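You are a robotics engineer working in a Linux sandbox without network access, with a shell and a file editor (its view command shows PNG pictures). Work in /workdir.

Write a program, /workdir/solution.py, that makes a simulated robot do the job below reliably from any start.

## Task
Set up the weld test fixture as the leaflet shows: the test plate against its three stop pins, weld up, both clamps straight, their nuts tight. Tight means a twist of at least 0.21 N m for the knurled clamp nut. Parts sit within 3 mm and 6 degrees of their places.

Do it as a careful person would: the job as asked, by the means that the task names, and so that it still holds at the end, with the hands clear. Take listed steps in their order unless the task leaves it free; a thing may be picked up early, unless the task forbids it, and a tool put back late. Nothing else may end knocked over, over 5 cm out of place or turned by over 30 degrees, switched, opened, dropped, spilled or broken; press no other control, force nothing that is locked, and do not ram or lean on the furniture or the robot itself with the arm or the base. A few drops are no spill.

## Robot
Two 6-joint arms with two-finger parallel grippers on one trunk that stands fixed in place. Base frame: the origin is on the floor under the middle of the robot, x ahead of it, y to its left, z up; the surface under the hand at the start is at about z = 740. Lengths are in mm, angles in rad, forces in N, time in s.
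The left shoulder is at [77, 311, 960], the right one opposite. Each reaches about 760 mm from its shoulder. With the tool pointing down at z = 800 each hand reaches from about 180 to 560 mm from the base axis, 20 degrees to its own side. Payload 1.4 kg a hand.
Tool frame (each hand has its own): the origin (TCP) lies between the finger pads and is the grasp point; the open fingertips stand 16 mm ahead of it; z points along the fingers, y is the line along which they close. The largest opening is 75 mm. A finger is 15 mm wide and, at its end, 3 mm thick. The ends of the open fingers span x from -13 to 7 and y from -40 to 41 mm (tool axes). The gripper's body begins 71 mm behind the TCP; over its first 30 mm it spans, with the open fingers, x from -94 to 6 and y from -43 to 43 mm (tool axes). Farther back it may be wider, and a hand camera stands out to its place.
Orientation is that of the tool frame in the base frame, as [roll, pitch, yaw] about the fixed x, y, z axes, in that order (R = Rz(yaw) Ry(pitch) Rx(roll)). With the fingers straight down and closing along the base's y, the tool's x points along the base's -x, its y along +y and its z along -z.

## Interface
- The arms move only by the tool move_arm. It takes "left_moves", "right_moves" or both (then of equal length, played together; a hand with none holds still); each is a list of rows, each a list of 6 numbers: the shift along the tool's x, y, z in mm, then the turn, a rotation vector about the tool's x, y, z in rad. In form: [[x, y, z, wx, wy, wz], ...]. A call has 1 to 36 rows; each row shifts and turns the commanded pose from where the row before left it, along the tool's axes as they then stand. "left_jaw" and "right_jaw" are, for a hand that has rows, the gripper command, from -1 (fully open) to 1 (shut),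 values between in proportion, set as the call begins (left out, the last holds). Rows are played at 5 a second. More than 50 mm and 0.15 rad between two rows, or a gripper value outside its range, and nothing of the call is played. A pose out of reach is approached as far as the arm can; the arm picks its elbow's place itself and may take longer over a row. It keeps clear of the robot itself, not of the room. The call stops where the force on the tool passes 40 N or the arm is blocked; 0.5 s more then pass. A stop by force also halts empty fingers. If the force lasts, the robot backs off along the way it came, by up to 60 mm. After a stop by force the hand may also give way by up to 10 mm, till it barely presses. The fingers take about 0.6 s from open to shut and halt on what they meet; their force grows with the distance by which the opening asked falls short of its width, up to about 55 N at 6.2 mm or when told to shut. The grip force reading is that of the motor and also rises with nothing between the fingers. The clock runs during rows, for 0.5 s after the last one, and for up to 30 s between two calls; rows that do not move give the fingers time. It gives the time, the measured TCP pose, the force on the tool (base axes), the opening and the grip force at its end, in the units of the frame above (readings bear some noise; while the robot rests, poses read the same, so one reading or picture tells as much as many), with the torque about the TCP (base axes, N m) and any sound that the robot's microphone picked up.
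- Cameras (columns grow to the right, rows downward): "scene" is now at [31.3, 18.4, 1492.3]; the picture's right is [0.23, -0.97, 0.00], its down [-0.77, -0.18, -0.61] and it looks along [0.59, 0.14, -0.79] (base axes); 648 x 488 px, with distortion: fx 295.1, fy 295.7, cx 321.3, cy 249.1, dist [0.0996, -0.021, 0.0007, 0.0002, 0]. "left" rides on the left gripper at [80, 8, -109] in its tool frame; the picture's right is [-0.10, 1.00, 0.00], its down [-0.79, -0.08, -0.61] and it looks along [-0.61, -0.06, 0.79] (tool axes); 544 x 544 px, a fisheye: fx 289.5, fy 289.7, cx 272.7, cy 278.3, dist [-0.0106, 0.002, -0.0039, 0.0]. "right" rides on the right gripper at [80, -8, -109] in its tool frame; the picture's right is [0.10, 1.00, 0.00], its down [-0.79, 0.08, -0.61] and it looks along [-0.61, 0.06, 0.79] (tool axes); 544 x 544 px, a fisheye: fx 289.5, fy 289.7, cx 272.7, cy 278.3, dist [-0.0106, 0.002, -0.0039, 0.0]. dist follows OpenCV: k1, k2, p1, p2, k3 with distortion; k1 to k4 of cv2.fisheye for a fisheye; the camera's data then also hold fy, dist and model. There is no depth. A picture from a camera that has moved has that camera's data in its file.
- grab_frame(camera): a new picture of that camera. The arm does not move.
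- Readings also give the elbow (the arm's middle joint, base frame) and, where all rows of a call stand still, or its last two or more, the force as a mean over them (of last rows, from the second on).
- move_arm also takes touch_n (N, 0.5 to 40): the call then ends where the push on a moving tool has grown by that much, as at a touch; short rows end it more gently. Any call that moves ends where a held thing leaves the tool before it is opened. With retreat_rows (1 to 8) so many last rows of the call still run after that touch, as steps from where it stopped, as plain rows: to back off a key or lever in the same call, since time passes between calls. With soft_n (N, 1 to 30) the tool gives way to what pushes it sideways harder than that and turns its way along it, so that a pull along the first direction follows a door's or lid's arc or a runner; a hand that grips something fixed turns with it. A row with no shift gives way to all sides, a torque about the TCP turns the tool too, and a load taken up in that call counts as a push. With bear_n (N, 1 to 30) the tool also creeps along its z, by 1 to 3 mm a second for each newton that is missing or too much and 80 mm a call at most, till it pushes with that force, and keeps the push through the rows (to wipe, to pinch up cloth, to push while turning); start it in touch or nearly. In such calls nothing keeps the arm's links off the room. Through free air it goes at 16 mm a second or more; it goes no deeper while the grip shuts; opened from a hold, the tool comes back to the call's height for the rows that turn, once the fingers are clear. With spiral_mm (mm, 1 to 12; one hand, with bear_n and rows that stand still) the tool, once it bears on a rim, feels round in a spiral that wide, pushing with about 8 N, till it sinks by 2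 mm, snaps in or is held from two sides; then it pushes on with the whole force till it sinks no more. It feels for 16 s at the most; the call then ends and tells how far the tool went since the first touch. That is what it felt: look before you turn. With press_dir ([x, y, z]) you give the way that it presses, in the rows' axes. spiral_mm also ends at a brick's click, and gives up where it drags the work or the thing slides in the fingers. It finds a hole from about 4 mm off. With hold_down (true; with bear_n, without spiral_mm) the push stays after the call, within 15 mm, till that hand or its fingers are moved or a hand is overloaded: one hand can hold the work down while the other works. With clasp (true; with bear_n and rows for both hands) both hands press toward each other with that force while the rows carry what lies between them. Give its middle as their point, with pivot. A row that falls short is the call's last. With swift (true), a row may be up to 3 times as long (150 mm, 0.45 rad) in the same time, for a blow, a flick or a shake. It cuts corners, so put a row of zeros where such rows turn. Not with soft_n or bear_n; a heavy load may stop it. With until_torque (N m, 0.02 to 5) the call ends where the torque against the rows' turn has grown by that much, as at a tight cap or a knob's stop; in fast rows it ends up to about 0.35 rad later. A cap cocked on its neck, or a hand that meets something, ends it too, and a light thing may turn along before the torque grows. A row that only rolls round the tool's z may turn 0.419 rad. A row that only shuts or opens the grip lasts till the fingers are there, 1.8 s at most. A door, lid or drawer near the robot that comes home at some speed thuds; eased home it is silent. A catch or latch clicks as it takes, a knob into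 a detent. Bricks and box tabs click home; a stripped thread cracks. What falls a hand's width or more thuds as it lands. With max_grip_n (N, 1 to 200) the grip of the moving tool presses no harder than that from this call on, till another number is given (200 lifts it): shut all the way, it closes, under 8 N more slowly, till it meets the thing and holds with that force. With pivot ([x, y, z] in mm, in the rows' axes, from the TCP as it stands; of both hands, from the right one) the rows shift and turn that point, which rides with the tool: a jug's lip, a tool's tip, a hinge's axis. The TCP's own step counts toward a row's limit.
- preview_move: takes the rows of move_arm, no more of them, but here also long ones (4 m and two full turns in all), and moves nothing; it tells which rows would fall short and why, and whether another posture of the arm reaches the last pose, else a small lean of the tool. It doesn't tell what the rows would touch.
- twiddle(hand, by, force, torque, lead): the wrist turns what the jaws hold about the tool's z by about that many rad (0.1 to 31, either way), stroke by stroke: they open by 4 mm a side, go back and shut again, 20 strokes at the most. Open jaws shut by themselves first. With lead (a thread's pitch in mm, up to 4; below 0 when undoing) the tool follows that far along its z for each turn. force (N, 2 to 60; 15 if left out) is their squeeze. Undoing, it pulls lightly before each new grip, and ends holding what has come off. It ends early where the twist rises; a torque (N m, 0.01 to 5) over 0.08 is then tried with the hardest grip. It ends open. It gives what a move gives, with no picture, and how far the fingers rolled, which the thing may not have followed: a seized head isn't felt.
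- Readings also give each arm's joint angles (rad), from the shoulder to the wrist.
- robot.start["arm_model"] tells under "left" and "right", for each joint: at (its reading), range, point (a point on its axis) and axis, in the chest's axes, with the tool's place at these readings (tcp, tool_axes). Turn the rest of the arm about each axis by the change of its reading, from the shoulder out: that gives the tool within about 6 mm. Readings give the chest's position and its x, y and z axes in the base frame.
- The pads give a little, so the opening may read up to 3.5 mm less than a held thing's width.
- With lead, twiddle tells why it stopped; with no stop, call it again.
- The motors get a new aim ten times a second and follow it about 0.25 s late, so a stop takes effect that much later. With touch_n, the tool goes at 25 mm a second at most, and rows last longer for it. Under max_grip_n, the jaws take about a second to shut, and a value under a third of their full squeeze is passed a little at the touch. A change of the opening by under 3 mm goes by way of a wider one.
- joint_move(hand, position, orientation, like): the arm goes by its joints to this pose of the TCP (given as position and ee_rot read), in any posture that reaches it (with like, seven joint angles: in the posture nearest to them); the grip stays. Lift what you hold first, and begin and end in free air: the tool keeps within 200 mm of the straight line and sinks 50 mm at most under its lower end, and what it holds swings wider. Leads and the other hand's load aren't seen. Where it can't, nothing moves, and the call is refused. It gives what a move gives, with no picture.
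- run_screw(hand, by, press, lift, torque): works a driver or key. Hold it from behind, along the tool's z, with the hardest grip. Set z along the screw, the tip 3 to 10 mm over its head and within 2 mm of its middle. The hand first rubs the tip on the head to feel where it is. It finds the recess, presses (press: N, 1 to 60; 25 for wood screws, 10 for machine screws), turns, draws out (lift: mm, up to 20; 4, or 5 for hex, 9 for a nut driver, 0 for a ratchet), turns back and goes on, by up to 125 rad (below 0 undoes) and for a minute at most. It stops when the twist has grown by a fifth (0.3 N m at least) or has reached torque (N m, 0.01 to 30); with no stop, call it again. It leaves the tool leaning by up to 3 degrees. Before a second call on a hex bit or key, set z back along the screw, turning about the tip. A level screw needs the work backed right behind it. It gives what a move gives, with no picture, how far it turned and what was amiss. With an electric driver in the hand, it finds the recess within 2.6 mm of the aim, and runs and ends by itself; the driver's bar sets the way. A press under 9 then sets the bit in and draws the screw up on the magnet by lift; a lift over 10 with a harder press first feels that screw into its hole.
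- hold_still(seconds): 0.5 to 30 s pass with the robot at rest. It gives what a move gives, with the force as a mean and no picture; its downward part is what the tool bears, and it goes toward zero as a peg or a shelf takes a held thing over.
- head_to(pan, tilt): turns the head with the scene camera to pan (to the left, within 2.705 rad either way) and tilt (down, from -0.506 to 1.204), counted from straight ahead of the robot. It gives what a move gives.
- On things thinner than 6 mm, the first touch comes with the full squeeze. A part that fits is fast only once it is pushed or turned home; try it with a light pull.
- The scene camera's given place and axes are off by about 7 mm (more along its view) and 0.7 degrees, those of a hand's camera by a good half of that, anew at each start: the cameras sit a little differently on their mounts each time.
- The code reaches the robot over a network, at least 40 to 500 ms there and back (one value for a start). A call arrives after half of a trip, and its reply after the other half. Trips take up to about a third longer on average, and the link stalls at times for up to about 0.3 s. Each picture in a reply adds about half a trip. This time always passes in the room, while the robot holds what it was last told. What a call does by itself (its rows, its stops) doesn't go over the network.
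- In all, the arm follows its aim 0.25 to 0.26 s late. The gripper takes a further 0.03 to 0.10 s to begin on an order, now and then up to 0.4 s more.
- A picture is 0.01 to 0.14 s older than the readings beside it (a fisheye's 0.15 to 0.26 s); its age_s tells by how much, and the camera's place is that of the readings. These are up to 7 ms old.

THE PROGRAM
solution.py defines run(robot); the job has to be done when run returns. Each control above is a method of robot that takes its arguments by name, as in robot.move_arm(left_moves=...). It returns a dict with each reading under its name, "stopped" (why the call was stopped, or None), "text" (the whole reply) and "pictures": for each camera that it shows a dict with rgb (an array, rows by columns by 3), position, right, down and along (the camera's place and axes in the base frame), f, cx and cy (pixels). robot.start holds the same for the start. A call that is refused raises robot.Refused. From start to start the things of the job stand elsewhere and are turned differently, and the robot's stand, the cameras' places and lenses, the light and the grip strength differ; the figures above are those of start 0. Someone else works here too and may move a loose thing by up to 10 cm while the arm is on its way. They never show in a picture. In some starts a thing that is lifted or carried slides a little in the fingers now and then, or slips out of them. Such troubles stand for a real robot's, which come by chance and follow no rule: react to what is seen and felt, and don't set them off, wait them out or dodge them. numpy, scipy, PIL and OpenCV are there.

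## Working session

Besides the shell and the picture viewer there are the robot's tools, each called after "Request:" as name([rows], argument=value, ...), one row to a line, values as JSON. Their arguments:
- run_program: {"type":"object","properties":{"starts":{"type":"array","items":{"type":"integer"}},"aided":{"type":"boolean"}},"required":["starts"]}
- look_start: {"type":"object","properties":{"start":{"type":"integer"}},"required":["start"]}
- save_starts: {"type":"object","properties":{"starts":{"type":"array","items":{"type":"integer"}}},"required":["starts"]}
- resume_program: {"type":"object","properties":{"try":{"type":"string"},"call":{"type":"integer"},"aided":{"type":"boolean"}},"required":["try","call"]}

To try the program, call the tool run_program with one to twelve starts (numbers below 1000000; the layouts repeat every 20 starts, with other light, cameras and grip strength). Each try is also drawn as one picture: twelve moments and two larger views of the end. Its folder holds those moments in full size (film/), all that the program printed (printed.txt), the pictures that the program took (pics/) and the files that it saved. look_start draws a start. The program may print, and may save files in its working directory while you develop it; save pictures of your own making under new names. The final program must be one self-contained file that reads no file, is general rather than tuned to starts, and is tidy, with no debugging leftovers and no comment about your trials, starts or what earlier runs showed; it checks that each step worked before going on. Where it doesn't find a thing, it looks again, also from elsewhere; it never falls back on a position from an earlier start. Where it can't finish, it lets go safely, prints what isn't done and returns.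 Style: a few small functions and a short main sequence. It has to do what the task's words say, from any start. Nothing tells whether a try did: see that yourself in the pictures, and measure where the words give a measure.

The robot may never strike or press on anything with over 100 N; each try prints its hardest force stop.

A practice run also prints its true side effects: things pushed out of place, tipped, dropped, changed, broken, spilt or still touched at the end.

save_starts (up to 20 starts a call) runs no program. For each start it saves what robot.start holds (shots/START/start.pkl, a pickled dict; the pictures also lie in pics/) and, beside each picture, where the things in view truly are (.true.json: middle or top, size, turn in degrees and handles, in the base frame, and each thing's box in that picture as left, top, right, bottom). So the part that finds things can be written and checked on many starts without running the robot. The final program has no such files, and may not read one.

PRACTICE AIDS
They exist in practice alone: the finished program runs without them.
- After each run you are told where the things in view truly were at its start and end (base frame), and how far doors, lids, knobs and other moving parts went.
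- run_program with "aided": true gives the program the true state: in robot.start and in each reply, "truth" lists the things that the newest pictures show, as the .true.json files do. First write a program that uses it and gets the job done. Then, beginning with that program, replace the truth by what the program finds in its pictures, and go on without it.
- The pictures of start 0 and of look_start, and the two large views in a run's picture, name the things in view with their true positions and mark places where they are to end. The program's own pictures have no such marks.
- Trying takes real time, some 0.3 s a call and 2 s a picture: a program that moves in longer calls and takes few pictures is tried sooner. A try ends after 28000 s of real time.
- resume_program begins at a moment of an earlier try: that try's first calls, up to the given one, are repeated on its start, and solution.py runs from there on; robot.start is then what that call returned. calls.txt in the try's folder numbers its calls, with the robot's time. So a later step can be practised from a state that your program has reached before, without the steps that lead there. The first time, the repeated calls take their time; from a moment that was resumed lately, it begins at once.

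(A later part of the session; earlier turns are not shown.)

```bash
cd /workdir && mkdir -p old/src_025 && cp src/*.py old/src_025/ && ls runs | tail -30 && grep -E "TROUBLE|STOPPED|FOUND|STAND|DOUBT" runs/025_start*/log.txt | cut -c1-220
```

```text
023_start64
023_start69
023_start79
023_start90
023_start92
023_start93
024_start100
024_start101
024_start102
024_start103
024_start104
024_start105
024_start106
024_start107
024_start108
024_start109
024_start110
024_start111
025_start112
025_start113
025_start114
025_start115
025_start116
025_start117
025_start118
025_start119
025_start120
025_start121
025_start123
025_start124
runs/025_start112/log.txt:906   STAND [ 1.1  2.5 -0.  -0.  -0.  15.5]
runs/025_start113/log.txt:435   DOUBT
runs/025_start113/log.txt:931   STAND [-12.2   9.3  -0.   -0.   -0.   13.3]
runs/025_start114/log.txt:37   DOUBT
runs/025_start114/log.txt:319   DOUBT
runs/025_start114/log.txt:325   DOUBT
runs/025_start114/log.txt:940   STAND [-12.6   5.3   0.   -0.    0.   25.5]
runs/025_start114/log.txt:954   STAND [ 4.8 15.2  0.  -0.  -0.  12.2]
runs/025_start115/log.txt:334 TROUBLE the plate is not where it was ['do_step', 'set_plate', 'bring', 'grip']
runs/025_start115/log.txt:351   FOUND [383.4  73.6 740.5] [  0.4  -0.5 100. ]
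runs/025_start115/log.txt:896   STAND [-16.6  -8.3   0.    0.    0.  149.5]
runs/025_start115/log.txt:914   STAND [  6.8 -13.6  -0.    0.    0.  165.8]
runs/025_start116/log.txt:359 STOPPED stopped in row 13 (left hand): the held thing left the tool; the commanded pose is now the measured one
runs/025_start116/log.txt:359 TROUBLE the plate is not where it was ['do_step', 'set_plate', 'hover', 'travel', 'follow', 'move', 'play']
runs/025_start116/log.txt:380   FOUND [443.4 -11.9 740.9] [  0.9   2.5 100. ]
runs/025_start116/log.txt:1027   STAND [-22.5   0.8  -0.    0.   -0.   13.5]
runs/025_start117/log.txt:939 TROUBLE the washer does not go in ['do_step', 'set_round', 'mate']
runs/025_start117/log.txt:969   FOUND [ 317.5 -107.6  740.5] [ 3.2  1.  99.9]
runs/025_start117/log.txt:1217 STOPPED stopped in row 18 (right hand): the held thing left the tool; the commanded pose is now the measured one
runs/025_start117/log.txt:1324   STAND [ -6.8  -4.3   0.   -0.    0.  -17.7]
runs/025_start118/log.txt:805 TROUBLE the shield is not where it was ['do_step', 'set_shield', 'take_shield', 'grip_shield', 'grip']
runs/025_start118/log.txt:820   FOUND [ 514.7 -238.4  746.7] [-8.   2.3 99.7]
runs/025_start118/log.txt:929   STAND [-20.9  -1.5  -0.    0.    0.  -20.7]
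runs/025_start118/log.txt:945   STAND [ -7.7  -6.   -0.    0.    0.  -10. ]
runs/025_start119/log.txt:429 TROUBLE the clamp is not where it was ['do_step', 'set_clamp', 'bring', 'dislodge', 'grip']
runs/025_start119/log.txt:451   FOUND [ 663.  -146.2  740.1] [ -1.4  -0.2 100. ]
runs/025_start119/log.txt:675   DOUBT
runs/025_start119/log.txt:1022   STAND [-9.3 -4.3  0.4  0.  -0.  34.7]
runs/025_start119/log.txt:1041   STAND [14.5 12.1  0.4 -0.  -0.  12.5]
runs/025_start120/log.txt:943   STAND [-13.4 -10.2   0.    0.    0.  -12.4]
runs/025_start121/log.txt:69 STOPPED stopped in row 7 (left hand): the held thing left the tool; the commanded pose is now the measured one
runs/025_start121/log.txt:69 TROUBLE the button is not where it was ['do_step', 'set_round', 'mate', 'hover', 'travel', 'follow', 'move', 'play']
runs/025_start121/log.txt:88   FOUND [363.7 267.5 772. ] [-92.1  39.   -1.4]
runs/025_start121/log.txt:1022   STAND [ -9.   -1.4   0.    0.    0.  159.6]
runs/025_start121/log.txt:1041   STAND [  1.2  -8.6   0.    0.    0.  167.7]
runs/025_start123/log.txt:1043   DOUBT
runs/025_start123/log.txt:1043   STAND [  1.4  -4.7  -0.    0.   -0.  -10.6]
runs/025_start124/log.txt:938   STAND [ -3.7  -5.   -0.    0.    0.  -15.5]
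```

```bash
cd /workdir && wc -l src/*.py && cat build.py
```

```text
   102 src/a_geometry.py
   187 src/b_models.py
   162 src/c_vision.py
   267 src/d_arm.py
   132 src/e_finding.py
   164 src/f_cell.py
   111 src/g_survey.py
   141 src/h_planning.py
   209 src/i_handling.py
    78 src/ii_dislodging.py
   148 src/j_steps.py
   248 src/jj_shield.py
   125 src/k_main.py
  2074 total
"""build.py final | dev [extra.py] [resume RUNDIR CALL]"""
import sys,glob,re,base64
src=''.join(open(f).read() for f in sorted(glob.glob('/workdir/src/*.py')))
a=sys.argv[1:]
def build(a):
    if a[0]=='final': return re.sub(r'^ *#D .*\n','',src,flags=re.M)
    s=re.sub(r'^( *)#D ',r'\1',src,flags=re.M)+'\n\n'+open('/workdir/dev/head.py').read()+'\nRESUME=None\n'
    if 'resume' in a:
        i=a.index('resume'); d=glob.glob(f'/workdir/runs/{a[i+1]}*')[0]
        s+=f'RESUME={base64.b64encode(open(f"{d}/cp{int(a[i+2]):04d}.pkl","rb").read())!r}\n_D["n"]=_D["n0"]={int(a[i+2])}\n'
    for f in a:
        if f.endswith('.py'): s+='\n'+open(f).read()
    return s+'''
_run=run
def run(robot):
    try: _run(_Rec(robot))
    except Exception: note(_tb.format_exc()); print('CRASH', _tb.format_exc()[-300:])
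'''
if __name__=='__main__': open('/workdir/solution.py','w').write(build(a))
```

```bash
cd /workdir && ./lg 025_start117 900 1010 | cut -c1-220; echo ------; ./lg 025_start117 1195 1240 | cut -c1-220
```

```text
900   rub 4 [0. 0.] [ 6.6 -1.3 21.1  0.7 -3.8 -1. ] [-17.5  -4.3  30.9]
901   rub 4 [-2.   1.3] [ 5.9 -0.2 21.5  0.1 -4.3 -1.1] [-12.6  -5.1  28.4]
902   rub 4 [-4.   1.5] [ 4.8  0.3 23.1  0.2 -4.7 -0.9] [-6.4 -3.  20.3]
903   rub 4 [-6.   1.1] [ 3.7  1.3 24.2  0.4 -5.1 -0.9] [-1.9 -0.1 14.1]
904   rub 4 [-7.  -0.1] [ 2.   2.2 25.9  0.9 -5.5 -0. ] [-1.4  1.9 11.8]
905   rub 4 [-7.  -2.1] [ 1.7  1.7 26.8  1.5 -5.5  0.3] [-2.7  1.1 10.9]
906   rub 4 [-7.  -3.8] [ 1.2  1.3 27.5  1.9 -5.6  0.4] [ 0.9  2.2 10.7]
907   rub 4 [-7. -4.] [ 1.2  1.3 27.5  1.9 -5.6  0.4] [1.7 3.6 9.2]
908   rub 4 [-7.  -4.3] [ 1.5  0.8 27.5  1.9 -5.6  0.3] [1.3 2.3 9.3]
909   rub 4 [-7. -4.] [ 1.2  1.3 27.5  2.  -5.6  0.4] [1.6 2.7 8.6]
910   rub 4 [-7. -6.] [ 1.3  0.3 27.6  2.5 -5.5  0.5] [-0.9  1.9 13.3]
911   rub 4 [-7. -7.] [ 1.3 -0.1 28.   2.7 -5.5  0.5] [0.7 3.5 9.4]
912   rub 4 [-7. -7.] [ 1.3 -0.1 27.9  2.7 -5.5  0.5] [0.3 3.3 9.4]
913   rub 4 [-7.  -5.2] [ 1.4  0.4 28.2  2.6 -5.5  0.4] [ 0.4 -0.1  9.8]
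914   rub 4 [-7.  -3.9] [ 1.5  1.  27.4  2.1 -5.5  0.3] [-1.7 -1.3 11.2]
915   rub 4 [-7.  -3.3] [ 1.4  1.2 27.4  2.1 -5.5  0.4] [ 0.2  0.1 10.2]
916   rub 4 [-7.  -5.3] [ 1.4  0.1 27.6  2.3 -5.6  0.4] [-0.6  2.1 11.2]
917   rub 4 [-7.  -6.4] [ 1.4 -0.4 27.8  2.6 -5.5  0.4] [-0.6  2.7 11.6]
918   rub 4 [-7. -7.] [ 1.1 -0.4 28.   2.7 -5.5  0.5] [1.3 2.7 9.5]
919   rub 4 [-5.2 -6.6] [ 1.6 -0.4 27.7  2.7 -5.4  0.5] [-4.5  2.  13.5]
920   rub 4 [-3.8 -6.2] [ 2.7 -0.2 26.8  2.6 -4.9  0.4] [-9.6 -0.8 15.7]
921   rub 4 [-3.6 -6. ] [ 2.7 -0.2 26.7  2.6 -4.9  0.4] [-8.  -0.4 15.8]
922   rub 4 [-5.6 -4. ] [ 2.4  0.4 26.6  2.1 -5.2  0.2] [-1.7 -0.8 13.2]
923   rub 4 [-7. -2.] [ 1.9  1.6 26.4  1.7 -5.3  0.2] [ 0.8 -0.3 12.7]
924   rub 4 [-7.  -0.8] [ 1.7  2.  26.5  1.5 -5.4  0.3] [ 0.9 -1.3 10.1]
925   rub 4 [-7.  -2.8] [ 1.3  1.6 27.1  1.6 -5.5  0.3] [-0.1  3.1  9.2]
926   rub 4 [-7.  -4.8] [ 0.8  1.1 28.1  2.1 -5.6  0.6] [0.8 1.8 7.6]
927   rub 4 [-7.  -6.8] [ 0.5  0.3 28.6  2.6 -5.6  0.8] [2.9 4.3 6.1]
928   rub 4 [-5.7 -7. ] [ 1.4 -0.2 27.8  2.6 -5.4  0.8] [-4.4  0.8 13.1]
929   rub 4 [-5.3 -7. ] [ 1.5 -0.6 27.9  2.7 -5.3  0.6] [-2.8  1.4 10.7]
930   rub 4 [-4.9 -7. ] [ 1.7 -0.4 27.7  2.8 -5.2  0.6] [-5.2  2.  12.7]
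931   rub 4 [-4.8 -5. ] [ 2.5 -1.1 27.   2.2 -5.2  0.1] [-6.8 -1.9 14. ]
932   rub 4 [-5.5 -3. ] [ 2.3 -0.2 26.4  1.7 -5.3 -0.1] [-5.1 -1.9 15.8]
933   rub 4 [-6. -1.] [ 2.1  1.5 26.   1.3 -5.3 -0.2] [-5.2 -3.  16. ]
934   rub 4 [-7.  -1.2] [ 1.2  1.9 26.4  1.5 -5.5  0.1] [-0.6 -1.6 12.6]
935   rub 4 [-7.  -1.8] [ 1.3  1.3 26.6  1.4 -5.5  0. ] [-2.9  0.  16. ]
936   rub 4 [-7.  -1.8] [ 1.3  1.2 26.7  1.4 -5.5  0. ] [-1.   1.1 13.8]
937   rub 4 [-7.  -3.8] [ 1.3  0.7 27.6  1.8 -5.6  0.3] [1.  2.1 9.2]
938   rub 4 [-7.  -5.8] [ 1.3  0.1 27.8  2.3 -5.5  0.5] [ 0.3  3.5 10.1]
939 TROUBLE the washer does not go in ['do_step', 'set_round', 'mate']
944   set down [-72.8 -79.2  37.   67.9 -18.8  28.4] [-4.1 -2.6  0.5]
952   find shield [('0.39', array([ 669., -298.]))]
952   MOVED shield [-0.1 -0.4  0.   0.   0.  -0.5]
956   find washer []
960   find washer [('0.47', array([ 319., -108.]))]
969   pin down washer 0.70 [ 317.7 -107.6  744.5] [ 3.2  1.  99.9]
969   FOUND [ 317.5 -107.6  740.5] [ 3.2  1.  99.9]
969   plan washer left take 0.7 on 1.2 direct 1.9 from [ 318 -108  743] h-60 t39 to [566 -79 803] h-37 t39 True
975   refit washer 0.49/40 [-1.3  2.4  1.3  0.5 -0.6  0. ] [ 316.3 -105.3  741.8]
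978   refit washer 0.56/43 [-0.1 -0.4  0.1  1.2  0.1  0. ] [ 316.2 -105.6  741.8]
980   at grasp [-0.7 -0.6  0.7 -0.1  0.3 -0. ] [ 0.1 -0.2  2.6]
981   closed [ 0.  -0.4  0.5 -0.3 -0.   0.1] [1.  0.4 0.6] 21.4
987   measure washer 1.5 0 0 0.58/38 [ 3.2 -2.  -1.1 -0.3 -0.4  0. ]
991   measure washer 0.7 0 0 0.54/35 [ 0.2 -0.2 -0.1 -0.  -0.   0. ]
991   hover [-1.5  0.2 31.4 -0.1 -0.  -0.1] [-0.9  1.5 -1.2]
992   rub 26.30000020806033 [0. 0.] [ 1.1 -0.6 23.2 -0.2 -0.4 -0. ] [-5.8  4.5 -1.8]
993   rub 4 [0. 0.] [ 1.2 -0.5 -1.  -0.2 -0.3  0. ] [-6.5  5.4  0.5]
999   refit washer 0.67/71 [-0.5 -0.   0.2  0.   0.  -0. ] [565.9 -78.8 800.2]
999   RESULT washer [-0.5 -0.   0.2  0.   0.  -0. ]
999 STEP nut [ 0. 78. 46.]
999   plan nut right take 0.2 on 0.1 direct 0.2 from [ 407 -348  751] h6 t42 to [568  77 828] h35 t42 True
1004   refit nut 0.88/85 [-2.5 -1.8  0.7 -0.  -0.   0. ] [ 404.7 -349.5  740.7]
1007   refit nut 0.81/70 [-0.4 -0.1  0.1  0.  -0.   0. ] [ 404.4 -349.6  740.8]
1009   at grasp [ 0.2  0.7 -1.4  0.4  0.1 -0.4] [0.  0.7 3.1]
1010   closed [ 0.3  0.7 -1.2  0.4  0.1 -0.4] [0.  0.3 0.7] 30.7
------
1198   refit nut 0.73/60 [ 0.3 -0.4  0.   0.  -0.  -0. ] [566.7 -79.1 810.3]
1199   stroke 12 h 2.3 [ 3.7 -0.6 -0.3  0.1 -1.1  0. ] 0.05 31.4
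1201   stroke 13 h 1.8 [ 3.9 -0.8  0.3 -0.2 -0.9 -0.1] 0.13 30.4
1203   stroke 14 h 1.2 [ 3.8 -0.8 -0.5 -0.2 -1.   0.5] 0.07 31.4
1206   refit nut 0.70/55 [ 0.4 -0.7 -0.1  0.   0.   0. ] [566.8 -79.4 808.6]
1207   stroke 15 h 0.6 [ 2.3  2.5 -1.1  0.3 -0.8  0.7] 0.11 30.7
1209   stroke 16 h 0.3 [ 2.5  2.4 -0.2  0.6 -1.   0.7] 0.07 30.4
1211   stroke 17 h 0.0 [ 2.   1.9  0.  -0.1 -0.9  1.1] 0.23 30.7
1214   refit nut 0.72/60 [ 0.3 -0.6 -0.2  0.   0.  -0. ] [566.7 -79.4 807.8]
1215   stroke 18 h 0.0 [ 9.5  5.8  1.   0.6 -3.   2.6] 0.43 30.4
1217 STOPPED stopped in row 18 (right hand): the held thing left the tool; the commanded pose is now the measured one
1217   stroke 19 h 0.0 [17.1 11.2 11.9  2.4 -4.6  3.2] -0.07 0.0
1224   stroke 20 h 0.0 [ 0.1  1.2  0.5 -0.6 -0.4  1.9] 0.39 30.4
1227   refit nut 0.70/59 [ 0.3 -0.6 -0.2  0.  -0.  -0. ] [566.8 -79.4 807.8]
1228   stroke 21 h 0.0 [ 0.4  1.6  1.  -0.3 -0.6  1.4] 0.36 30.4
1234   refit nut 0.69/86 [ 0.2  0.  -0.6  0.  -0.  -0. ] [566.7 -78.7 807.4]
1236   refit plate 0.81/165 [-0.5 -0.6  0.  -0.   0.  -0. ] [567.    0.1 776. ]
1236   after plate [-0.2  0.8  0.  -0.   0.   0.1]
1238   refit clamp 0.88/83 [-0.6 -0.1  0.   0.   0.  -0.1] [567.  -79.2 788. ]
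1238   after clamp [ 0.6 -0.4 -0.   0.   0.  -1.1]
1238   RESULT nut [ 0.2  0.  -0.6  0.  -0.  -0. ]
1238 STEP shield [70.6  0.   0. ]
1238   shield plan 6.5 turn -17 [ 637 -348  806] h62 t72
```

```bash
cd /workdir && cat src/i_handling.py src/j_steps.py
```

```text
# ---------------------------------------------------------------- handling parts

def least_share(part):
    """How much of a part's edges must agree with the pictures: less for grey steel, which is faint in shadow."""
    return .3 if part.kind == "washer" else .43


def refit(cell, views, bodies, spread, rise=0.):
    """Fits resting bodies, as one, to pictures. Gives the share of edges that agree, or 0 and leaves the poses."""
    before, last = [body.T for body in bodies], bodies[-1]
    turn = 0 if last.kind in ROUND and upright(last) else spread / 70
    askew = abs(last.T[2, 2]) < .99999
    lean, enough = .03 * (askew or last.kind == "shield"), min(least_share(last), .36 if askew and last.kind != "shield" else 1)
    fit = Fit(views, bodies, cell.things, np.array([spread, spread, rise, lean, lean, turn]), frame=pose(p=last.T[:3, 3]))
    #D note("  refit", last.kind, "%.2f/%d" % (fit.share, fit.count), fit.change * U6, last.T[:3, 3])
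    if fit.share < enough:
        for body, T in zip(bodies, before):
            body.T = T
    return fit.share * (fit.share >= enough)


def measure(cell, arm, spread):
    """Fits the held part to pictures from both hands, which tells how it sits in the fingers."""
    views, part, pinch = [cell.look(arm.other), cell.look(arm)], arm.held, arm.T @ pose(p=PINCH)
    best, start = (least_share(part), None), part.T
    for scale, slide, swing in [(spread, 0, 0), *itertools.product([3], (0, 5, 10), (0, -.2, .2)), (10, 0, 0)]:
        part.T = turned(raised(start, -slide), arm.T[:3, 1] * swing, pinch[:3, 3])
        fit = Fit(views, [part], cell.things, scale * np.array([1, .7, 1, .005, .02, .005]), frame=pinch)
        if fit.share > best[0]:
            #D note("  measure", part.kind, scale, slide, swing, "%.2f/%d" % (fit.share, fit.count), tw(start, part.T))
            best = fit.share + .1, part.T
        if best[0] > .75:
            break
    if best[1] is None:
        arm.estimate()
        raise Trouble(f"the {part.kind} has shifted in the fingers")
    arm.grip = inv(arm.T) @ best[1]
    arm.estimate()


def grip(cell, arm, part, hold, opening, widths):
    """Comes down on a resting part, looking on the way, and shuts the jaws, which must halt within some widths."""
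    def tool(height=0.):
        return raised((plumb(part.T) if part.holder or part.kind == "shield" else part.T) @ hold, height)

    clear = apply(part.T, part.outline())[:, 2].max() - apply(tool(), PINCH)[2] + 9
    for height, spread in ((65, 7), (clear, 2.5)):
        cell.travel(arm, tool(height), opening)
        views = [cell.look(arm)]
        held_fast = part.holder and refit(cell, views, together(cell, part), spread, 1.2)
        if not (refit(cell, views, [part], .8) if held_fast else refit(cell, views, [part], spread, 1.2)):
            raise Lost(part)
    arm.move(tool(clear), tool(4), step=8, rest=1)
    arm.reach(tool())
    #D note("  at grasp", tw(tool(), arm.T), arm.force)
    arm.set_jaws(0)
    #D note("  closed", tw(tool(), arm.T), arm.force, arm.opening)
    if not max(widths[0] - 4, .8) < arm.opening < widths[-1] + 3.5:
        raise Lost(part)
    arm.held, arm.grip, arm.least_opening = part, inv(arm.T) @ part.T, max(.7 * arm.opening - 2, .8)
    arm.grip[1, 3] -= apply(arm.grip, part.solids[0].middle)[1] * (part.kind in ROUND)
    part.holder, part.last_rest = None, part.T


def lift(arm, height):
    part = arm.held
    arm.move(raised(arm.T, height), step=4, free=False)
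    if arm.stopped:
        let_go(arm)
        raise Trouble(f"the {part.kind} is caught")


def let_go(arm, room=8.):
    arm.held = None
    arm.set_jaws(min(arm.opening + 1.5 + room, 75), max_grip_n=200)
    arm.move(raised(arm.T, 35), step=8, free=False)


def set_down(arm, goal):
    """Lowers the held part until it rests, and lets go of it."""
    part = arm.held
    arm.move(raised(goal, -2) @ inv(arm.grip), step=2.5, free=False)
    #D note("  set down", tw(goal, part.T), arm.force)
    let_go(arm)
    part.T = goal


def put_aside(cell, arm):
    """Lays what the hand holds on a free spot of the bench, tipped so that a flat part will fall flat."""
    part, things, axis = arm.held, cell.without(arm.held), arm.held.T[:3, 2]
    tip = unit(np.cross(axis, UP)) * min(np.arccos(.9999 * axis[2]), .9) * (part.kind not in ROUND)
    goals = shifted(YAWS @ resting(part, rot(tip) @ part.T[:3, :3]), free_spot(things))
    goal = goals[effort(cell, arm, goals @ inv(arm.grip), arm.opening + 10, things).argmin()]
    cell.travel(arm, raised(goal, 15) @ inv(arm.grip))
    set_down(arm, goal)


def bring(cell, part, goals, dislike=0.):
    """Picks the part up in a hold that reaches one of the goals; gives the arm and that goal."""
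    for _ in range(8):
        if make_room(cell, part) or dislodge(cell, part):
            continue
        arm, hold, part.T, end, last = plan(cell, part, goals, dislike)
        grip(cell, arm, part, hold, open_width(part), [WIDTH[part.kind]])
        lift(arm, 18)
        if last:
            return arm, end
        cell.travel(arm, raised(end, 15) @ inv(arm.grip))
        set_down(arm, end)
    raise Trouble(f"the {part.kind} could not be brought within reach")


def hover(cell, arm, goal, height):
    """Holds the part over its goal, in view of both hands."""
    cell.travel(arm, raised(goal, height + 6) @ inv(arm.grip))
    watch(cell, arm, arm.held)
    measure(cell, arm, 1.5)


def steady(cell, arm, goal, height):
    """Moves the held part to just over its goal, and sees where it has truly got to."""
    arm.move(raised(goal, height) @ inv(arm.grip), step=5, rest=1)
    measure(cell, arm, .7)


STAR = [np.zeros(2), *circle(1.6, sides=5)[[0, 2, 4, 1, 3]], *circle(2.8, sides=7)[[0, 2, 4, 6, 1, 3, 5]]]


def rub(arm, goal, level, depth):
    """Presses the held part toward a depth and slides it to and fro over its goal until it has sunk below a level."""
    aim = np.zeros(2)
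    for target in STAR:
        for _ in range(3):
            arm.move(shifted(goal, (*aim, depth)) @ inv(arm.grip), step=2.5, free=False)
            offset = arm.held.T[:3, 3] - goal[:3, 3]
            #D note("  rub", level, aim, tw(goal, arm.held.T), arm.force)
            if offset[2] < level:
                return True
            aim = np.clip(aim + np.clip(target - offset[:2], -2, 2), -7, 7)
            if norm(target - offset[:2]) < .8:
                break
    return False


def mate(cell, arm, goal, entry):
    """Fits the held part into its hole or over its stud, which it meets at a height over the goal, and pushes it home."""
    part = arm.held
    hover(cell, arm, goal, entry + 4)
    for aside in (STAR[0], *STAR[:6]):
        guess = shifted(goal, (*1.7 * aside, 0))
        steady(cell, arm, guess, entry + 4)
        #D note("  hover", tw(goal, part.T), arm.force)
        if rub(arm, guess, entry - 1.7, entry - 6) and rub(arm, goal, 4, -2):
            let_go(arm)
            part.T = goal
            return
        lift(arm, goal[2, 3] + entry + 3 - part.T[2, 3])
    raise Trouble(f"the {part.kind} does not go in")


def inspect(cell, part, guesses, spread, rise=0., views=None):
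    """Fits a resting part to pictures, by default from both hands, from whichever guess suits best."""
    views, results = views or [cell.look(arm) for arm in cell.arms], []
    for part.T in guesses:
        results.append((refit(cell, views, [part], spread, rise), part.T))
    share, part.T = max(results, key=lambda result: result[0])
    if not share:
        raise Lost(part)


NOSE = np.array([-3.6, 0., 15.4])  # the edge of the shut fingertips that leads when the tool leans forward


def plan_push(cell, part, point, bearing, distance, angles, tilts):
    """The effort, arm and turn of the shut fingers, among some angles to the push and some tilts, that push most easily."""
    way, start = flat(yaw=bearing)[:3, 0], apply(part.T, point)
    off, tilt = grid(angles, tilts) * DEG
    lead = 2.65 * np.abs(np.sin(off)) + np.maximum(2.2 * np.cos(off), -18 * np.cos(off))
    tools = aimed(-np.outer(lead, way), bearing + off, tilt) @ pose(p=-NOSE)
    cost = np.array([sum(effort(cell, arm, shifted(tools, start + way * s), 0, cell.things if s < 0 else cell.without(part))
                         for s in (-6, *range(10, int(distance), 10), distance)) + off ** 2 for arm in cell.arms])
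    return cost.min(), cell.arms[cost.min(1).argmin()], tools[cost.min(0).argmin()]


def push(cell, part, point, bearing, distance, angles=range(-60, 61, 6), tilts=range(45, 76, 3), slant=0.):
    """Pushes with shut fingertips on a point in the part's frame."""
    way, start = flat(yaw=bearing)[:3, 0], apply(part.T, point)
    cost, arm, tool = plan_push(cell, part, point, bearing, distance, angles, tilts)
    #D note("  push", part.kind, arm.side, "%.1f mm cost %.1f" % (distance, cost), ht(tool))
    if cost > 2 * HARD:
        raise Trouble(f"the {part.kind} cannot be pushed into place")
    cell.travel(arm, shifted(tool, start - 7 * way + 20 * UP), 0)
    watch(cell, arm, part)
    cell.look(arm)
    arm.move(shifted(tool, start - 5 * way), step=6, rest=1)
    stroke, aim = apply(flat(yaw=bearing), (1, slant, 0)), distance - 1
    arm.move(shifted(tool, start - way), shifted(tool, start + aim * stroke), step=1.5, free=False)
    for _ in range(4):
        short = distance - (apply(arm.T, NOSE) - apply(tool, NOSE) - start) @ way
        #D note("  short %.1f" % short)
        if short < .4 or arm.stopped:
            break
        aim += min(short, 1.)
        arm.move(shifted(tool, start + aim * stroke), free=False)
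    #D note("  pushed", tw(shifted(tool, start), arm.T), arm.force)
    back = shifted(tool, start + aim * (stroke - way) - 5 * way)
    arm.move(back, shifted(back, 35 * UP - 10 * way), step=6, free=False)


# ---------------------------------------------------------------- the leaflet's steps

TIGHT = .21


def turn_from(seat, part):
    return wrap(yaw_of(part.T) - yaw_of(seat), 2 * np.pi if part.kind == "clamp" else np.pi)


def set_round(cell, part, seat):
    """A peg goes into its hole, a washer over its stud, and a nut onto the start of the thread."""
    height = seat[2, 3] - cell.fixture.T[2, 3]
    rest = THREAD_TOP if part.kind == "nut" else height
    arm, goal = bring(cell, part, raised(seat, rest - height) @ YAWS)
    mate(cell, arm, goal, SHANK if part.kind in PEGS else STUD_TOP - rest)


def check_round(cell, part, seat):
    inspect(cell, part, [seat], 1., 2.)
    if norm(part.T[:3, 3] - seat[:3, 3]) > 2.8:
        raise Trouble(f"a {part.kind} is not seated")


def set_plate(cell, part, seat):
    """Lays the plate on its buttons a little short of the pins, leaning it as far as reach demands."""
    lean, turn, flip = grid(np.arange(0, 22, 3) * DEG, np.arange(-10, 11, 5) * DEG, (0, np.pi))
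    goals = np.array([turned(flat(-4.5 - 30 * abs(t), -6 - 15 * abs(t), 14, np.pi / 2 + t + f), (0, -b, 0), (-18, 0, 14))
                      for b, t, f in zip(lean, turn, flip)])
    arm, goal = bring(cell, part, cell.fixture.T @ goals, (lean / .15) ** 2 + (turn / .08) ** 2)
    #D note("  plate goal", tw(seat, goal))
    hover(cell, arm, goal, 13)
    steady(cell, arm, goal, 13)
    set_down(arm, goal)


def seat_plate(cell, part, seat):
    """Pushes the plate against the two pins behind it and the one at its left end."""
    guesses = [flat(*part.T[:2, 3], seat[2, 3], yaw_of(seat) + turn_from(seat, part))]
    for attempt in range(12):
        inspect(cell, part, guesses, 3.5)
        gaps = part.solids[0].distance(apply(inv(part.T) @ cell.fixture.T, at_height(HOLES["pin"], 20))) - WIDTH["pin"] / 2
        #D note("  gaps", gaps, tw(seat, part.T))
        if gaps.max() < (1.3 if part in cell.placed else .3) + .12 * attempt:
            return
        if gaps[:2].max() > gaps[2] or gaps[:2].min() > 2:
            along = np.clip(8 * (gaps[1] - gaps[0]), -20, 20)
            push(cell, part, (along + gaps[2], 25, 7), yaw_of(cell.fixture.T), np.interp(along, (-26, 26), gaps[:2]) + 2)
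        else:
            push(cell, part, (-55, 17, 7), yaw_of(seat), gaps[2] + 2, slant=-.25)
        guesses = [seat, seat @ flat(-gaps[2]), part.T]
    raise Trouble("the plate does not lie against its pins")


def set_clamp(cell, part, seat):
    turns = np.arange(-36, 37, 4) * DEG
    arm, goal = bring(cell, part, np.array([seat @ flat(yaw=t) for t in turns]), np.abs(turns) * 4)
    mate(cell, arm, goal, STUD_TOP - 26)


def straighten(cell, part, seat):
    """Turns a clamp about its stud by pushing on whichever end stands out to the front."""
    front, extra, turn, guesses = -np.sign(seat[0, 1]), 0., np.inf, [part.T]
    for attempt in range(9):
        inspect(cell, part, guesses + [seat], 4.)
        turn, before = turn_from(seat, part) - .7 * DEG, turn  # the nut will drag it a little clockwise
        #D note("  clamp", tw(seat, part.T))
        if abs(turn) < (2.2 + .2 * attempt + (part in cell.placed)) * DEG:
            return
        extra, lever = extra + .6 if turn / before > .6 else 0., -32 if turn * front < 0 else 16
        play = np.clip(1 + front * twist_between(seat, part.T)[1], 0, 2)
        push(cell, part, (lever, 11 * front, 8), yaw_of(seat) + turn / 2 - front * np.pi / 2, .9 * abs(lever * turn) + play + extra)
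        guesses = [seat @ flat(yaw=turn * .6)]
    raise Trouble("a clamp is not straight")


def around(nut_pose, heading, tilt):
    """Tool poses that have the nut's rim well between the pads."""
    return aimed(apply(nut_pose, (0, 0, 13)), heading, tilt) @ pose(p=(-1, 0, -8))


def plan_stroke(cell, nut, seat):
    """The arm, tilt and headings of the longest easy clockwise stroke around a nut."""
    tilts, headings, strokes = np.arange(25, 58, 4) * DEG, np.arange(147, -148, -7) * DEG, []
    for arm in cell.arms:
        for tilt, costs in zip(tilts, effort(cell, arm, around(seat, headings, tilts[:, None]), 44, cell.without(nut))):
            runs = itertools.groupby(range(len(headings)), lambda i: costs[i] < 3.5)
            strokes += [(arm, tilt, headings[list(run)]) for easy, run in runs if easy]
    if max((len(stroke[2]) for stroke in strokes), default=0) < 4:
        raise Trouble("a nut is out of reach")
    return max(strokes, key=lambda stroke: len(stroke[2]) - 10 * stroke[1])


def strokes(cell, nut, seat, way):
    """Turns a nut down (way 1) or up (way -1); after each stroke, yields the arm and the nut's height over its seat."""
    arm, tilt, headings = plan_stroke(cell, nut, seat)
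    #D note("  strokes", way, arm.side, tilt / DEG, headings[[0, -1]] / DEG)
    height, swept = nut.T[2, 3] - seat[2, 3], headings[::way]
    for stroke in range(int(14 * 2 * np.pi / np.ptp(headings))):
        nut.T, anew = raised(seat, height), stroke == 0 or arm.stopped
        if anew:
            cell.travel(arm, raised(around(nut.T, swept[-1], tilt), 25), 44)
            cell.park(arm.other)
            cell.look(arm)
        arm.move(*around(nut.T, swept[::-1], tilt), step=8 if anew else 16, opening=44, wait=2, free=False)
        if stroke % 3 == 0 and refit(cell, [cell.look(arm)], [nut], .4, 1.5):
            height = max(nut.T[2, 3] - seat[2, 3], 0)
        swept, squeeze = (headings[::way], 32) if height > .6 else (headings[::way][:11], 200)
        arc = around(raised(seat, height), swept, tilt)
        arm.move(arc[0], arc[0], *arc, step=16, opening=0, free=False, max_grip_n=squeeze)
        #D note("  stroke", stroke, "h %.1f" % height, tw(arc[-1], arm.T), arm.torque[2], arm.opening)
        height = max(height - way * PITCH * np.ptp(swept) / (2 * np.pi), 0)
        yield arm, height


def run_down(cell, nut, seat):
    """Turns the nut until it is down and has withstood more than the twist asked."""
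    twists, firm = [.1] * 9, 0
    for arm, height in strokes(cell, nut, seat, 1):
        twists.append(arm.torque[2])
        twist = twists[-1] - np.median(twists)  # less the joints' friction
        firm += (height < 1.2) * (3 if twist > 2 * TIGHT else twist > TIGHT or "force" in str(arm.stopped))
        if firm >= 3:
            break
    let_go(arm, 14)
    watch(cell, arm, nut)
    check_round(cell, nut, seat)
    if firm < 3:
        raise Trouble("a nut does not get tight")


def has_stayed(cell, part, seat):
    inspect(cell, part, [part.T], 4.)
    #D note("  after", part.kind, tw(seat, part.T))
    return abs(turn_from(seat, part)) < 4.8 * DEG and norm(part.T[:2, 3] - seat[:2, 3]) < 2.6


def tighten(cell, nut, seat):
    """Tightens a nut on a plate and a clamp that lie right; if it drags them out of place, slackens it again."""
    beneath = [(part, cell.fixture.T @ place, finish) for part, (kind, place, _, finish) in zip(cell.placed, STEPS)
               if kind == "plate" or (kind == "clamp" and norm(part.T[:2, 3] - seat[:2, 3]) < 20)]
    for part, place, finish in beneath:
        finish(cell, part, place)
    run_down(cell, nut, seat)
    if not all(has_stayed(cell, part, place) for part, place, _ in beneath):
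        let_go(next(arm for arm, height in strokes(cell, nut, seat, -1) if height > 1), 14)
        raise Trouble("a nut has dragged its clamp or the plate along")
```

```bash
cd /workdir && grep -n "STEP" runs/025_start117/log.txt; awk '$1>=640 && $1<=900' runs/025_start117/log.txt | grep -v " rub " | cut -c1-200 | head -70
```

```text
47:57 STEP button [ -9. -40.   0.]
76:87 STEP button [12.  0.  0.]
106:117 STEP button [-9. 40.  0.]
136:147 STEP pin [ 32.3 -26.    0. ]
166:178 STEP pin [32.3 26.   0. ]
194:207 STEP pin [-19.   62.3   0. ]
224:239 STEP post [   0. -106.    0.]
254:270 STEP post [  0. 106.   0.]
283:301 STEP plate [ 0.  0. 14.]
362:383 STEP clamp [ 0. 78. 26.]
483:508 STEP clamp [  0. -78.  26.]
529:556 STEP washer [ 0. 78. 38.]
558:588 STEP washer [  0. -78.  38.]
948:999 STEP nut [ 0. 78. 46.]
1047:1121 STEP nut [  0. -78.  46.]
1140:1238 STEP shield [70.6  0.   0. ]
673   look left 0.81/149 [-0.1 -0.1  0.  -0.   0.  -0. ]
674   look right 0.74/168 [ 0.3 -0.8 -0.7  0.   0.1 -0.1]
674   measure washer 0.7 0 0 0.33/13 [-0.5 -0.2  0.9 -0.   0.1 -0. ]
674   hover [ 0.2 -0.8 31.5 -0.2  0.4  0. ] [ 1.4  0.7 -2.3]
718   look left 0.81/150 [-0. -0.  0. -0.  0. -0.]
719   look right 0.70/163 [-0.3  1.5  0.3  0.   0.1  0.1]
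719   measure washer 0.7 0 0 0.30/12 [-0.1  0.   0.3 -0.   0.1 -0. ]
719   hover [ 3.5  1.8 33.9  0.1  0.2  0. ] [-3.1 -1.1  2. ]
763   look left 0.80/148 [-0. -0.  0. -0.  0. -0.]
764   look right 0.69/158 [-0.  -0.5 -0.3 -0.   0.1 -0.1]
764   measure washer 0.7 0 0 0.30/12 [ 0.   0.1 -0.2 -0.   0.  -0. ]
764   measure washer 3 0 0.2 0.41/24 [-1.2 -0.9  1.3 -6.3 13.9 -0.1]
764   hover [-3.1  1.5 33.2 -6.3 14.   0.1] [-0.1 -1.8 -2. ]
808   look left 0.81/149 [-0. -0.  0. -0.  0. -0.]
809   look right 0.65/118 [-0.5  1.1 -0.5  0.  -0.   0.1]
809   measure washer 0.7 0 0 0.30/17 [-0.1 -0.1 -0.  -0.1  0.2 -0. ]
809   hover [ 0.6 -1.1 31.3  0.1  0.4  0.2] [-0.3  0.1 -2.7]
852   look left 0.82/147 [-0. -0.  0. -0.  0. -0.]
853   look right 0.71/131 [ 0.9 -1.2 -0.3 -0.   0.  -0.2]
853   measure washer 0.7 0 0 0.34/19 [-0.3 -0.1 -0.1  0.  -0.1 -0. ]
853   measure washer 3 0 0.2 0.47/26 [-3.2  1.6 -0.1 -5.7 13.  -0.1]
853   hover [-1.5  5.  31.5 -5.6 13.2 -0. ] [ 0.7  0.5 -3.3]
897   look left 0.82/152 [-0. -0.  0. -0.  0. -0.]
898   look right 0.70/117 [-0.1  1.4 -0.4  0.  -0.   0.1]
898   measure washer 0.7 0 0 0.43/25 [ 0.  -0.7 -0.3 -0.2  0.5  0. ]
898   measure washer 10 0 0 0.57/31 [-1.9 -2.6 -1.4  8.5 -0.8 -0.3]
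898   hover [-3.9 -3.2 30.9  8.6 -0.6 -0.4] [ 0.2  0.7 -2.9]
```

```bash
cd /workdir && ./lg 025_start117 588 640 | cut -c1-200; ls runs/025_start117/pics | head -5; ls runs/025_start117/pics | wc -l; cat dev/pics.py
```

```text
588   refit washer 0.60/67 [-0.3  0.5  0.5  0.   0.   0. ] [567.7  77.8 800.5]
588   RESULT washer [-0.3  0.5  0.5  0.   0.   0. ]
588 STEP washer [  0. -78.  38.]
588   freedom -13.5
588   plan washer right take 3.9 on 1.2 direct 5.1 from [ 678 -177  743] h-12 t51 to [566 -79 803] h23 t51 True
593   refit washer 0.67/55 [-1.5 -0.4 -1.1 -0.   0.  -0. ] [ 676.9 -177.3  738.9]
596   refit washer 0.85/63 [ 1.4 -1.  -0.5  0.   0.   0. ] [ 678.3 -178.4  738.4]
598   at grasp [ 0.2  0.2  0.9 -0.1 -0.2  0.4] [ 7.8  2.7 -3.3]
599   closed [-0.2 -0.   0.1 -0.1 -0.1  0.3] [0.4 1.2 0.7] 21.8
605   measure washer 1.5 0 0 0.57/36 [-0.2 -0.8  0.3  0.1 -0.3  0. ]
605   measure washer 3 0 0.2 0.73/52 [-0.2 -2.7 -1.1 -2.7  7.2 -0. ]
610   measure washer 0.7 0 0 0.73/56 [ 0.6 -0.1 -0.2 -0.2  0.7 -0. ]
610   hover [-0.2  1.1 29.8 -0.2  1.1  0.2] [ 3.1  1.3 -1.5]
611   rub 26.30000020806033 [0. 0.] [ 1.8  2.3 26.4  0.5 -0.7  0.4] [-1.6 -0.3  4.5]
612   rub 26.30000020806033 [-1.8 -2. ] [ 2.4  0.6 27.3  0.8 -1.2  0.3] [3.  1.3 1. ]
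613   rub 26.30000020806033 [-3.8 -2.6] [ 0.2 -0.1 27.1  0.8 -1.2  0.3] [ 3.6  1.1 -1.4]
614   rub 26.30000020806033 [-4.  -2.6] [ 0.2 -0.2 26.9  0.8 -1.3  0.2] [2.7 0.9 0. ]
615   rub 26.30000020806033 [-2.4 -2.4] [ 0.3 -0.1 26.6  0.8 -1.1  0.3] [-2.9 -1.2  1.9]
616   rub 26.30000020806033 [-1.  -2.2] [ 0.8  0.2 26.6  0.7 -1.   0.4] [-3.9 -1.   3.3]
617   rub 26.30000020806033 [ 0.1 -2.4] [ 2.9 -0.1 26.9  0.6 -1.1  0.1] [-0.9 -0.9  2.9]
618   rub 26.30000020806033 [-1.9 -1.3] [ 1.9  0.6 27.4  0.6 -1.1  0.2] [ 3.   0.5 -0.5]
619   rub 26.30000020806033 [-3.9 -0.8] [ 1.   0.7 27.2  0.5 -1.2 -0. ] [2.7 1.  0.6]
620   rub 26.30000020806033 [-5.9 -0.5] [-0.7  0.9 26.5  0.4 -1.2  0. ] [ 1.8 -0.6  2.9]
621   rub 26.30000020806033 [-4.6 -2.5] [-0.6 -0.1 27.   0.7 -1.2  0.3] [ 0.6  0.8 -1. ]
622   rub 26.30000020806033 [-3.5 -4. ] [-0.4 -0.5 26.6  0.9 -1.1  0.5] [-2.6  0.7  1.4]
623   rub 26.30000020806033 [-2.5 -5.2] [ 0.2 -1.2 26.6  1.  -0.9  0.6] [-4.  -1.2  1.9]
624   rub 26.30000020806033 [-2.1 -3.2] [ 0.5 -0.7 26.6  0.8 -0.9  0.3] [-4.3 -3.   2.5]
625   rub 26.30000020806033 [-2.1 -1.2] [ 1.   0.2 26.8  0.6 -1.   0.1] [-4.2 -1.5  3.1]
626   rub 26.30000020806033 [-2.6  0.3] [ 1.   1.  26.6  0.3 -1.1 -0.1] [-4.1 -3.2  3.5]
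627   rub 26.30000020806033 [-4.6 -1.7] [ 0.6  0.4 27.3  0.6 -1.6 -0. ] [ 2.2  2.9 -0.1]
628   rub 26.30000020806033 [-6.6 -3.1] [-2.9 -1.2 26.8  0.6 -1.3  0.1] [ 4.5  2.  -2.1]
629   rub 26.30000020806033 [-5.1 -2.9] [-2.7 -1.2 26.1  0.5 -1.   0.1] [-4.4 -2.6  3. ]
630   rub 4 [0. 0.] [ 7.2  1.  13.3  0.7 -2.5 -0.5] [-19.2  -9.5  20.2]
631   rub 4 [-2. -1.] [ 7.   1.  13.8  0.9 -3.  -0.4] [-11.2  -5.9  15.5]
632   rub 4 [-4. -2.] [ 7.1  1.1 14.9  1.2 -3.6 -0.4] [-3.5 -1.8  9.6]
633   rub 4 [-6.  -3.1] [ 6.9  0.9 15.3  1.4 -4.  -0.4] [-1.   0.6  5.1]
634   rub 4 [-7.  -4.1] [ 7.1  0.3 15.9  1.7 -4.3 -0.3] [5.2 1.7 2. ]
635   rub 4 [-7.  -4.4] [ 7.   0.1 15.8  1.7 -4.3 -0.3] [ 1.6 -0.2  3.1]
636   rub 4 [-7.  -4.4] [ 7.   0.1 15.8  1.7 -4.3 -0.3] [1.8 1.6 2.9]
637   rub 4 [-7.  -3.5] [ 7.   0.3 15.7  1.7 -4.3 -0.2] [ 1.1 -0.4  3.6]
638   rub 4 [-7.  -2.7] [ 7.3  0.3 15.9  1.6 -4.2 -0.4] [-0.4 -1.3  3.8]
639   rub 4 [-7. -2.] [ 7.2  0.5 15.6  1.5 -4.3 -0.5] [3.2 0.  5.1]
640   rub 4 [-7. -4.] [ 6.9  0.4 16.   1.7 -4.3 -0.2] [4.2 1.7 3.5]
000_left.json
000_left.png
000_right.json
000_right.png
000_scene.json
514
"""pics.py RUN:call[:x:y:w] ... -> tmp/a.png (picture taken at that call)"""
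import sys; sys.path.insert(0,'/workdir/dev')
from replay import *
import re
def picture(run,call):
    d=rundir(run); R=records(d); m=re.search(r'_D\["n0"\]=(\d+)',open(d+'/solution.py').read()); n0=int(m[1]) if m else 0
    pics=sorted(glob.glob(d+'/pics/*.png'),key=lambda p:int(os.path.basename(p).split('_')[0]))
    i=n0-1
    for n,k,r in R:
        i+=1+(r.get('extra',0) if isinstance(r,dict) else 0)
        for c in (r['pictures'] if isinstance(r,dict) else ()):
            p=next(p for p in pics if p.endswith(c+'.png')); pics.remove(p)
            if i>=call: return p,c
if __name__=='__main__':
    ims=[]
    for a in sys.argv[1:]:
        a=a.split(':'); p,c=picture(a[0],int(a[1])); im=cv2.imread(p)[...,::-1]
        if c!='scene': im=im[::-1,::-1]
        x,y,w=map(int,a[2:]) if len(a)>2 else (im.shape[1]//2,im.shape[0]//2,min(im.shape[:2]))
        sc=500/w; im=cv2.warpAffine(np.ascontiguousarray(im),np.array([[sc,0,250-x*sc],[0,sc,250-y*sc]]),(500,500),flags=cv2.INTER_CUBIC); im=((im/255)**.75*255).astype(np.uint8)
        cv2.putText(im,':'.join(a[:2]),(5,20),0,.6,(255,255,0),2); ims.append(im)
    sheet(ims,3)
```

```bash
cd /workdir && sed -n 936,950p runs/025_start117/calls.txt | cut -c1-300; cat dev/rp2.py; python3 dev/rp2.py 025_start117 937 947 | cut -c1-400
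```

```text
936 1494.5 s move_arm
937 1495.4 s move_arm
938 1496.3 s move_arm
939 1498.9 s move_arm
940 1507.3 s move_arm
941 1515.3 s move_arm
942 1516.2 s move_arm
943 1524.2 s move_arm
944 1528.5 s move_arm
945 1530.0 s move_arm
946 1536.1 s move_arm
947 1538.1 s move_arm
948 1539.5 s head_to
949 1539.7 s grab_frame
950 1544.3 s move_arm
"""rp2.py RUN from to [cam|all]: like replay.py but starts at the latest checkpoint before 'from'"""
import sys; sys.path.insert(0,'/workdir/dev')
from replay import *
import base64
def replay_from(run,lo,stop,hook=None,source=None):
    d=rundir(run); g={'__name__':'sol'}; exec(source or open(d+'/solution.py').read(),g)
    g['_D'].update(replay=True,logname='/workdir/tmp/replay.log')
    c=max(int(f[-8:-4]) for f in glob.glob(d+'/cp*.pkl') if int(f[-8:-4])<lo)
    r=Replay(d,g,stop)
    while g['_D']['n']<c:
        r.i+=1; rep=r.R[r.i][2]; g['_D']['n']+=1+rep.get('extra',0)
        for cam in rep['pictures']: r.pics.remove(next(p for p in r.pics if p.endswith(cam+'.png')))
    g['RESUME']=base64.b64encode(open(d+'/cp%04d.pkl'%c,'rb').read())
    if hook: hook(g)
    try: g['_run'](r)
    except (End,Exception) as e:
        if not isinstance(e,End): import traceback; traceback.print_exc()
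        tb=e.__traceback__; g['frames']={}
        while tb: g['frames'][tb.tb_frame.f_code.co_name]=tb.tb_frame.f_locals; tb=tb.tb_next
    return g
if __name__=='__main__':
    a=sys.argv[2:]; lo,hi=int(a[0]),int(a[1]); ims=[]
    def hook(g):
        def fitted(fit,views,bodies,cam):
            if g['_D']['n']>=lo and (cam==('cam' in a) or 'all' in a) and hasattr(fit,'sets'):
                k=0
                for e in fit.sets:
                    if len(e.pixels): im=draw(e.view,e,fit.agree[k:k+len(e.pixels)]); cv2.putText(im,'%d %.2f'%(g['_D']['n'],fit.share),(5,20),0,.6,(255,255,0),2); ims.append(im)
                    k+=len(e.pixels)
        g['fitted']=fitted
    replay_from(sys.argv[1],lo,hi,hook); sheet(ims[:16])
Trying again: the washer does not go in.Traceback (most recent call last):
  File "/workdir/dev/rp2.py", line 31, in <module>
    replay_from(sys.argv[1],lo,hi,hook); sheet(ims[:16])
                                         ~~~~~^^^^^^^^^^
  File "/workdir/dev/replay.py", line 47, in sheet
    cv2.imwrite('/workdir/tmp/a.png',np.vstack([np.hstack(ims[i:i+cols]) for i in range(0,len(ims),cols)])[...,::-1])
                                     ~~~~~~~~~^^^^^^^^^^^^^^^^^^^^^^^^^^^^^^^^^^^^^^^^^^^^^^^^^^^^^^^^^^^^
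    return _nx.concatenate(arrs, 0, dtype=dtype, casting=casting)
           ~~~~~~~~~~~~~~~^^^^^^^^^^^^^^^^^^^^^^^^^^^^^^^^^^^^^^^
ValueError: need at least one array to concatenate
```

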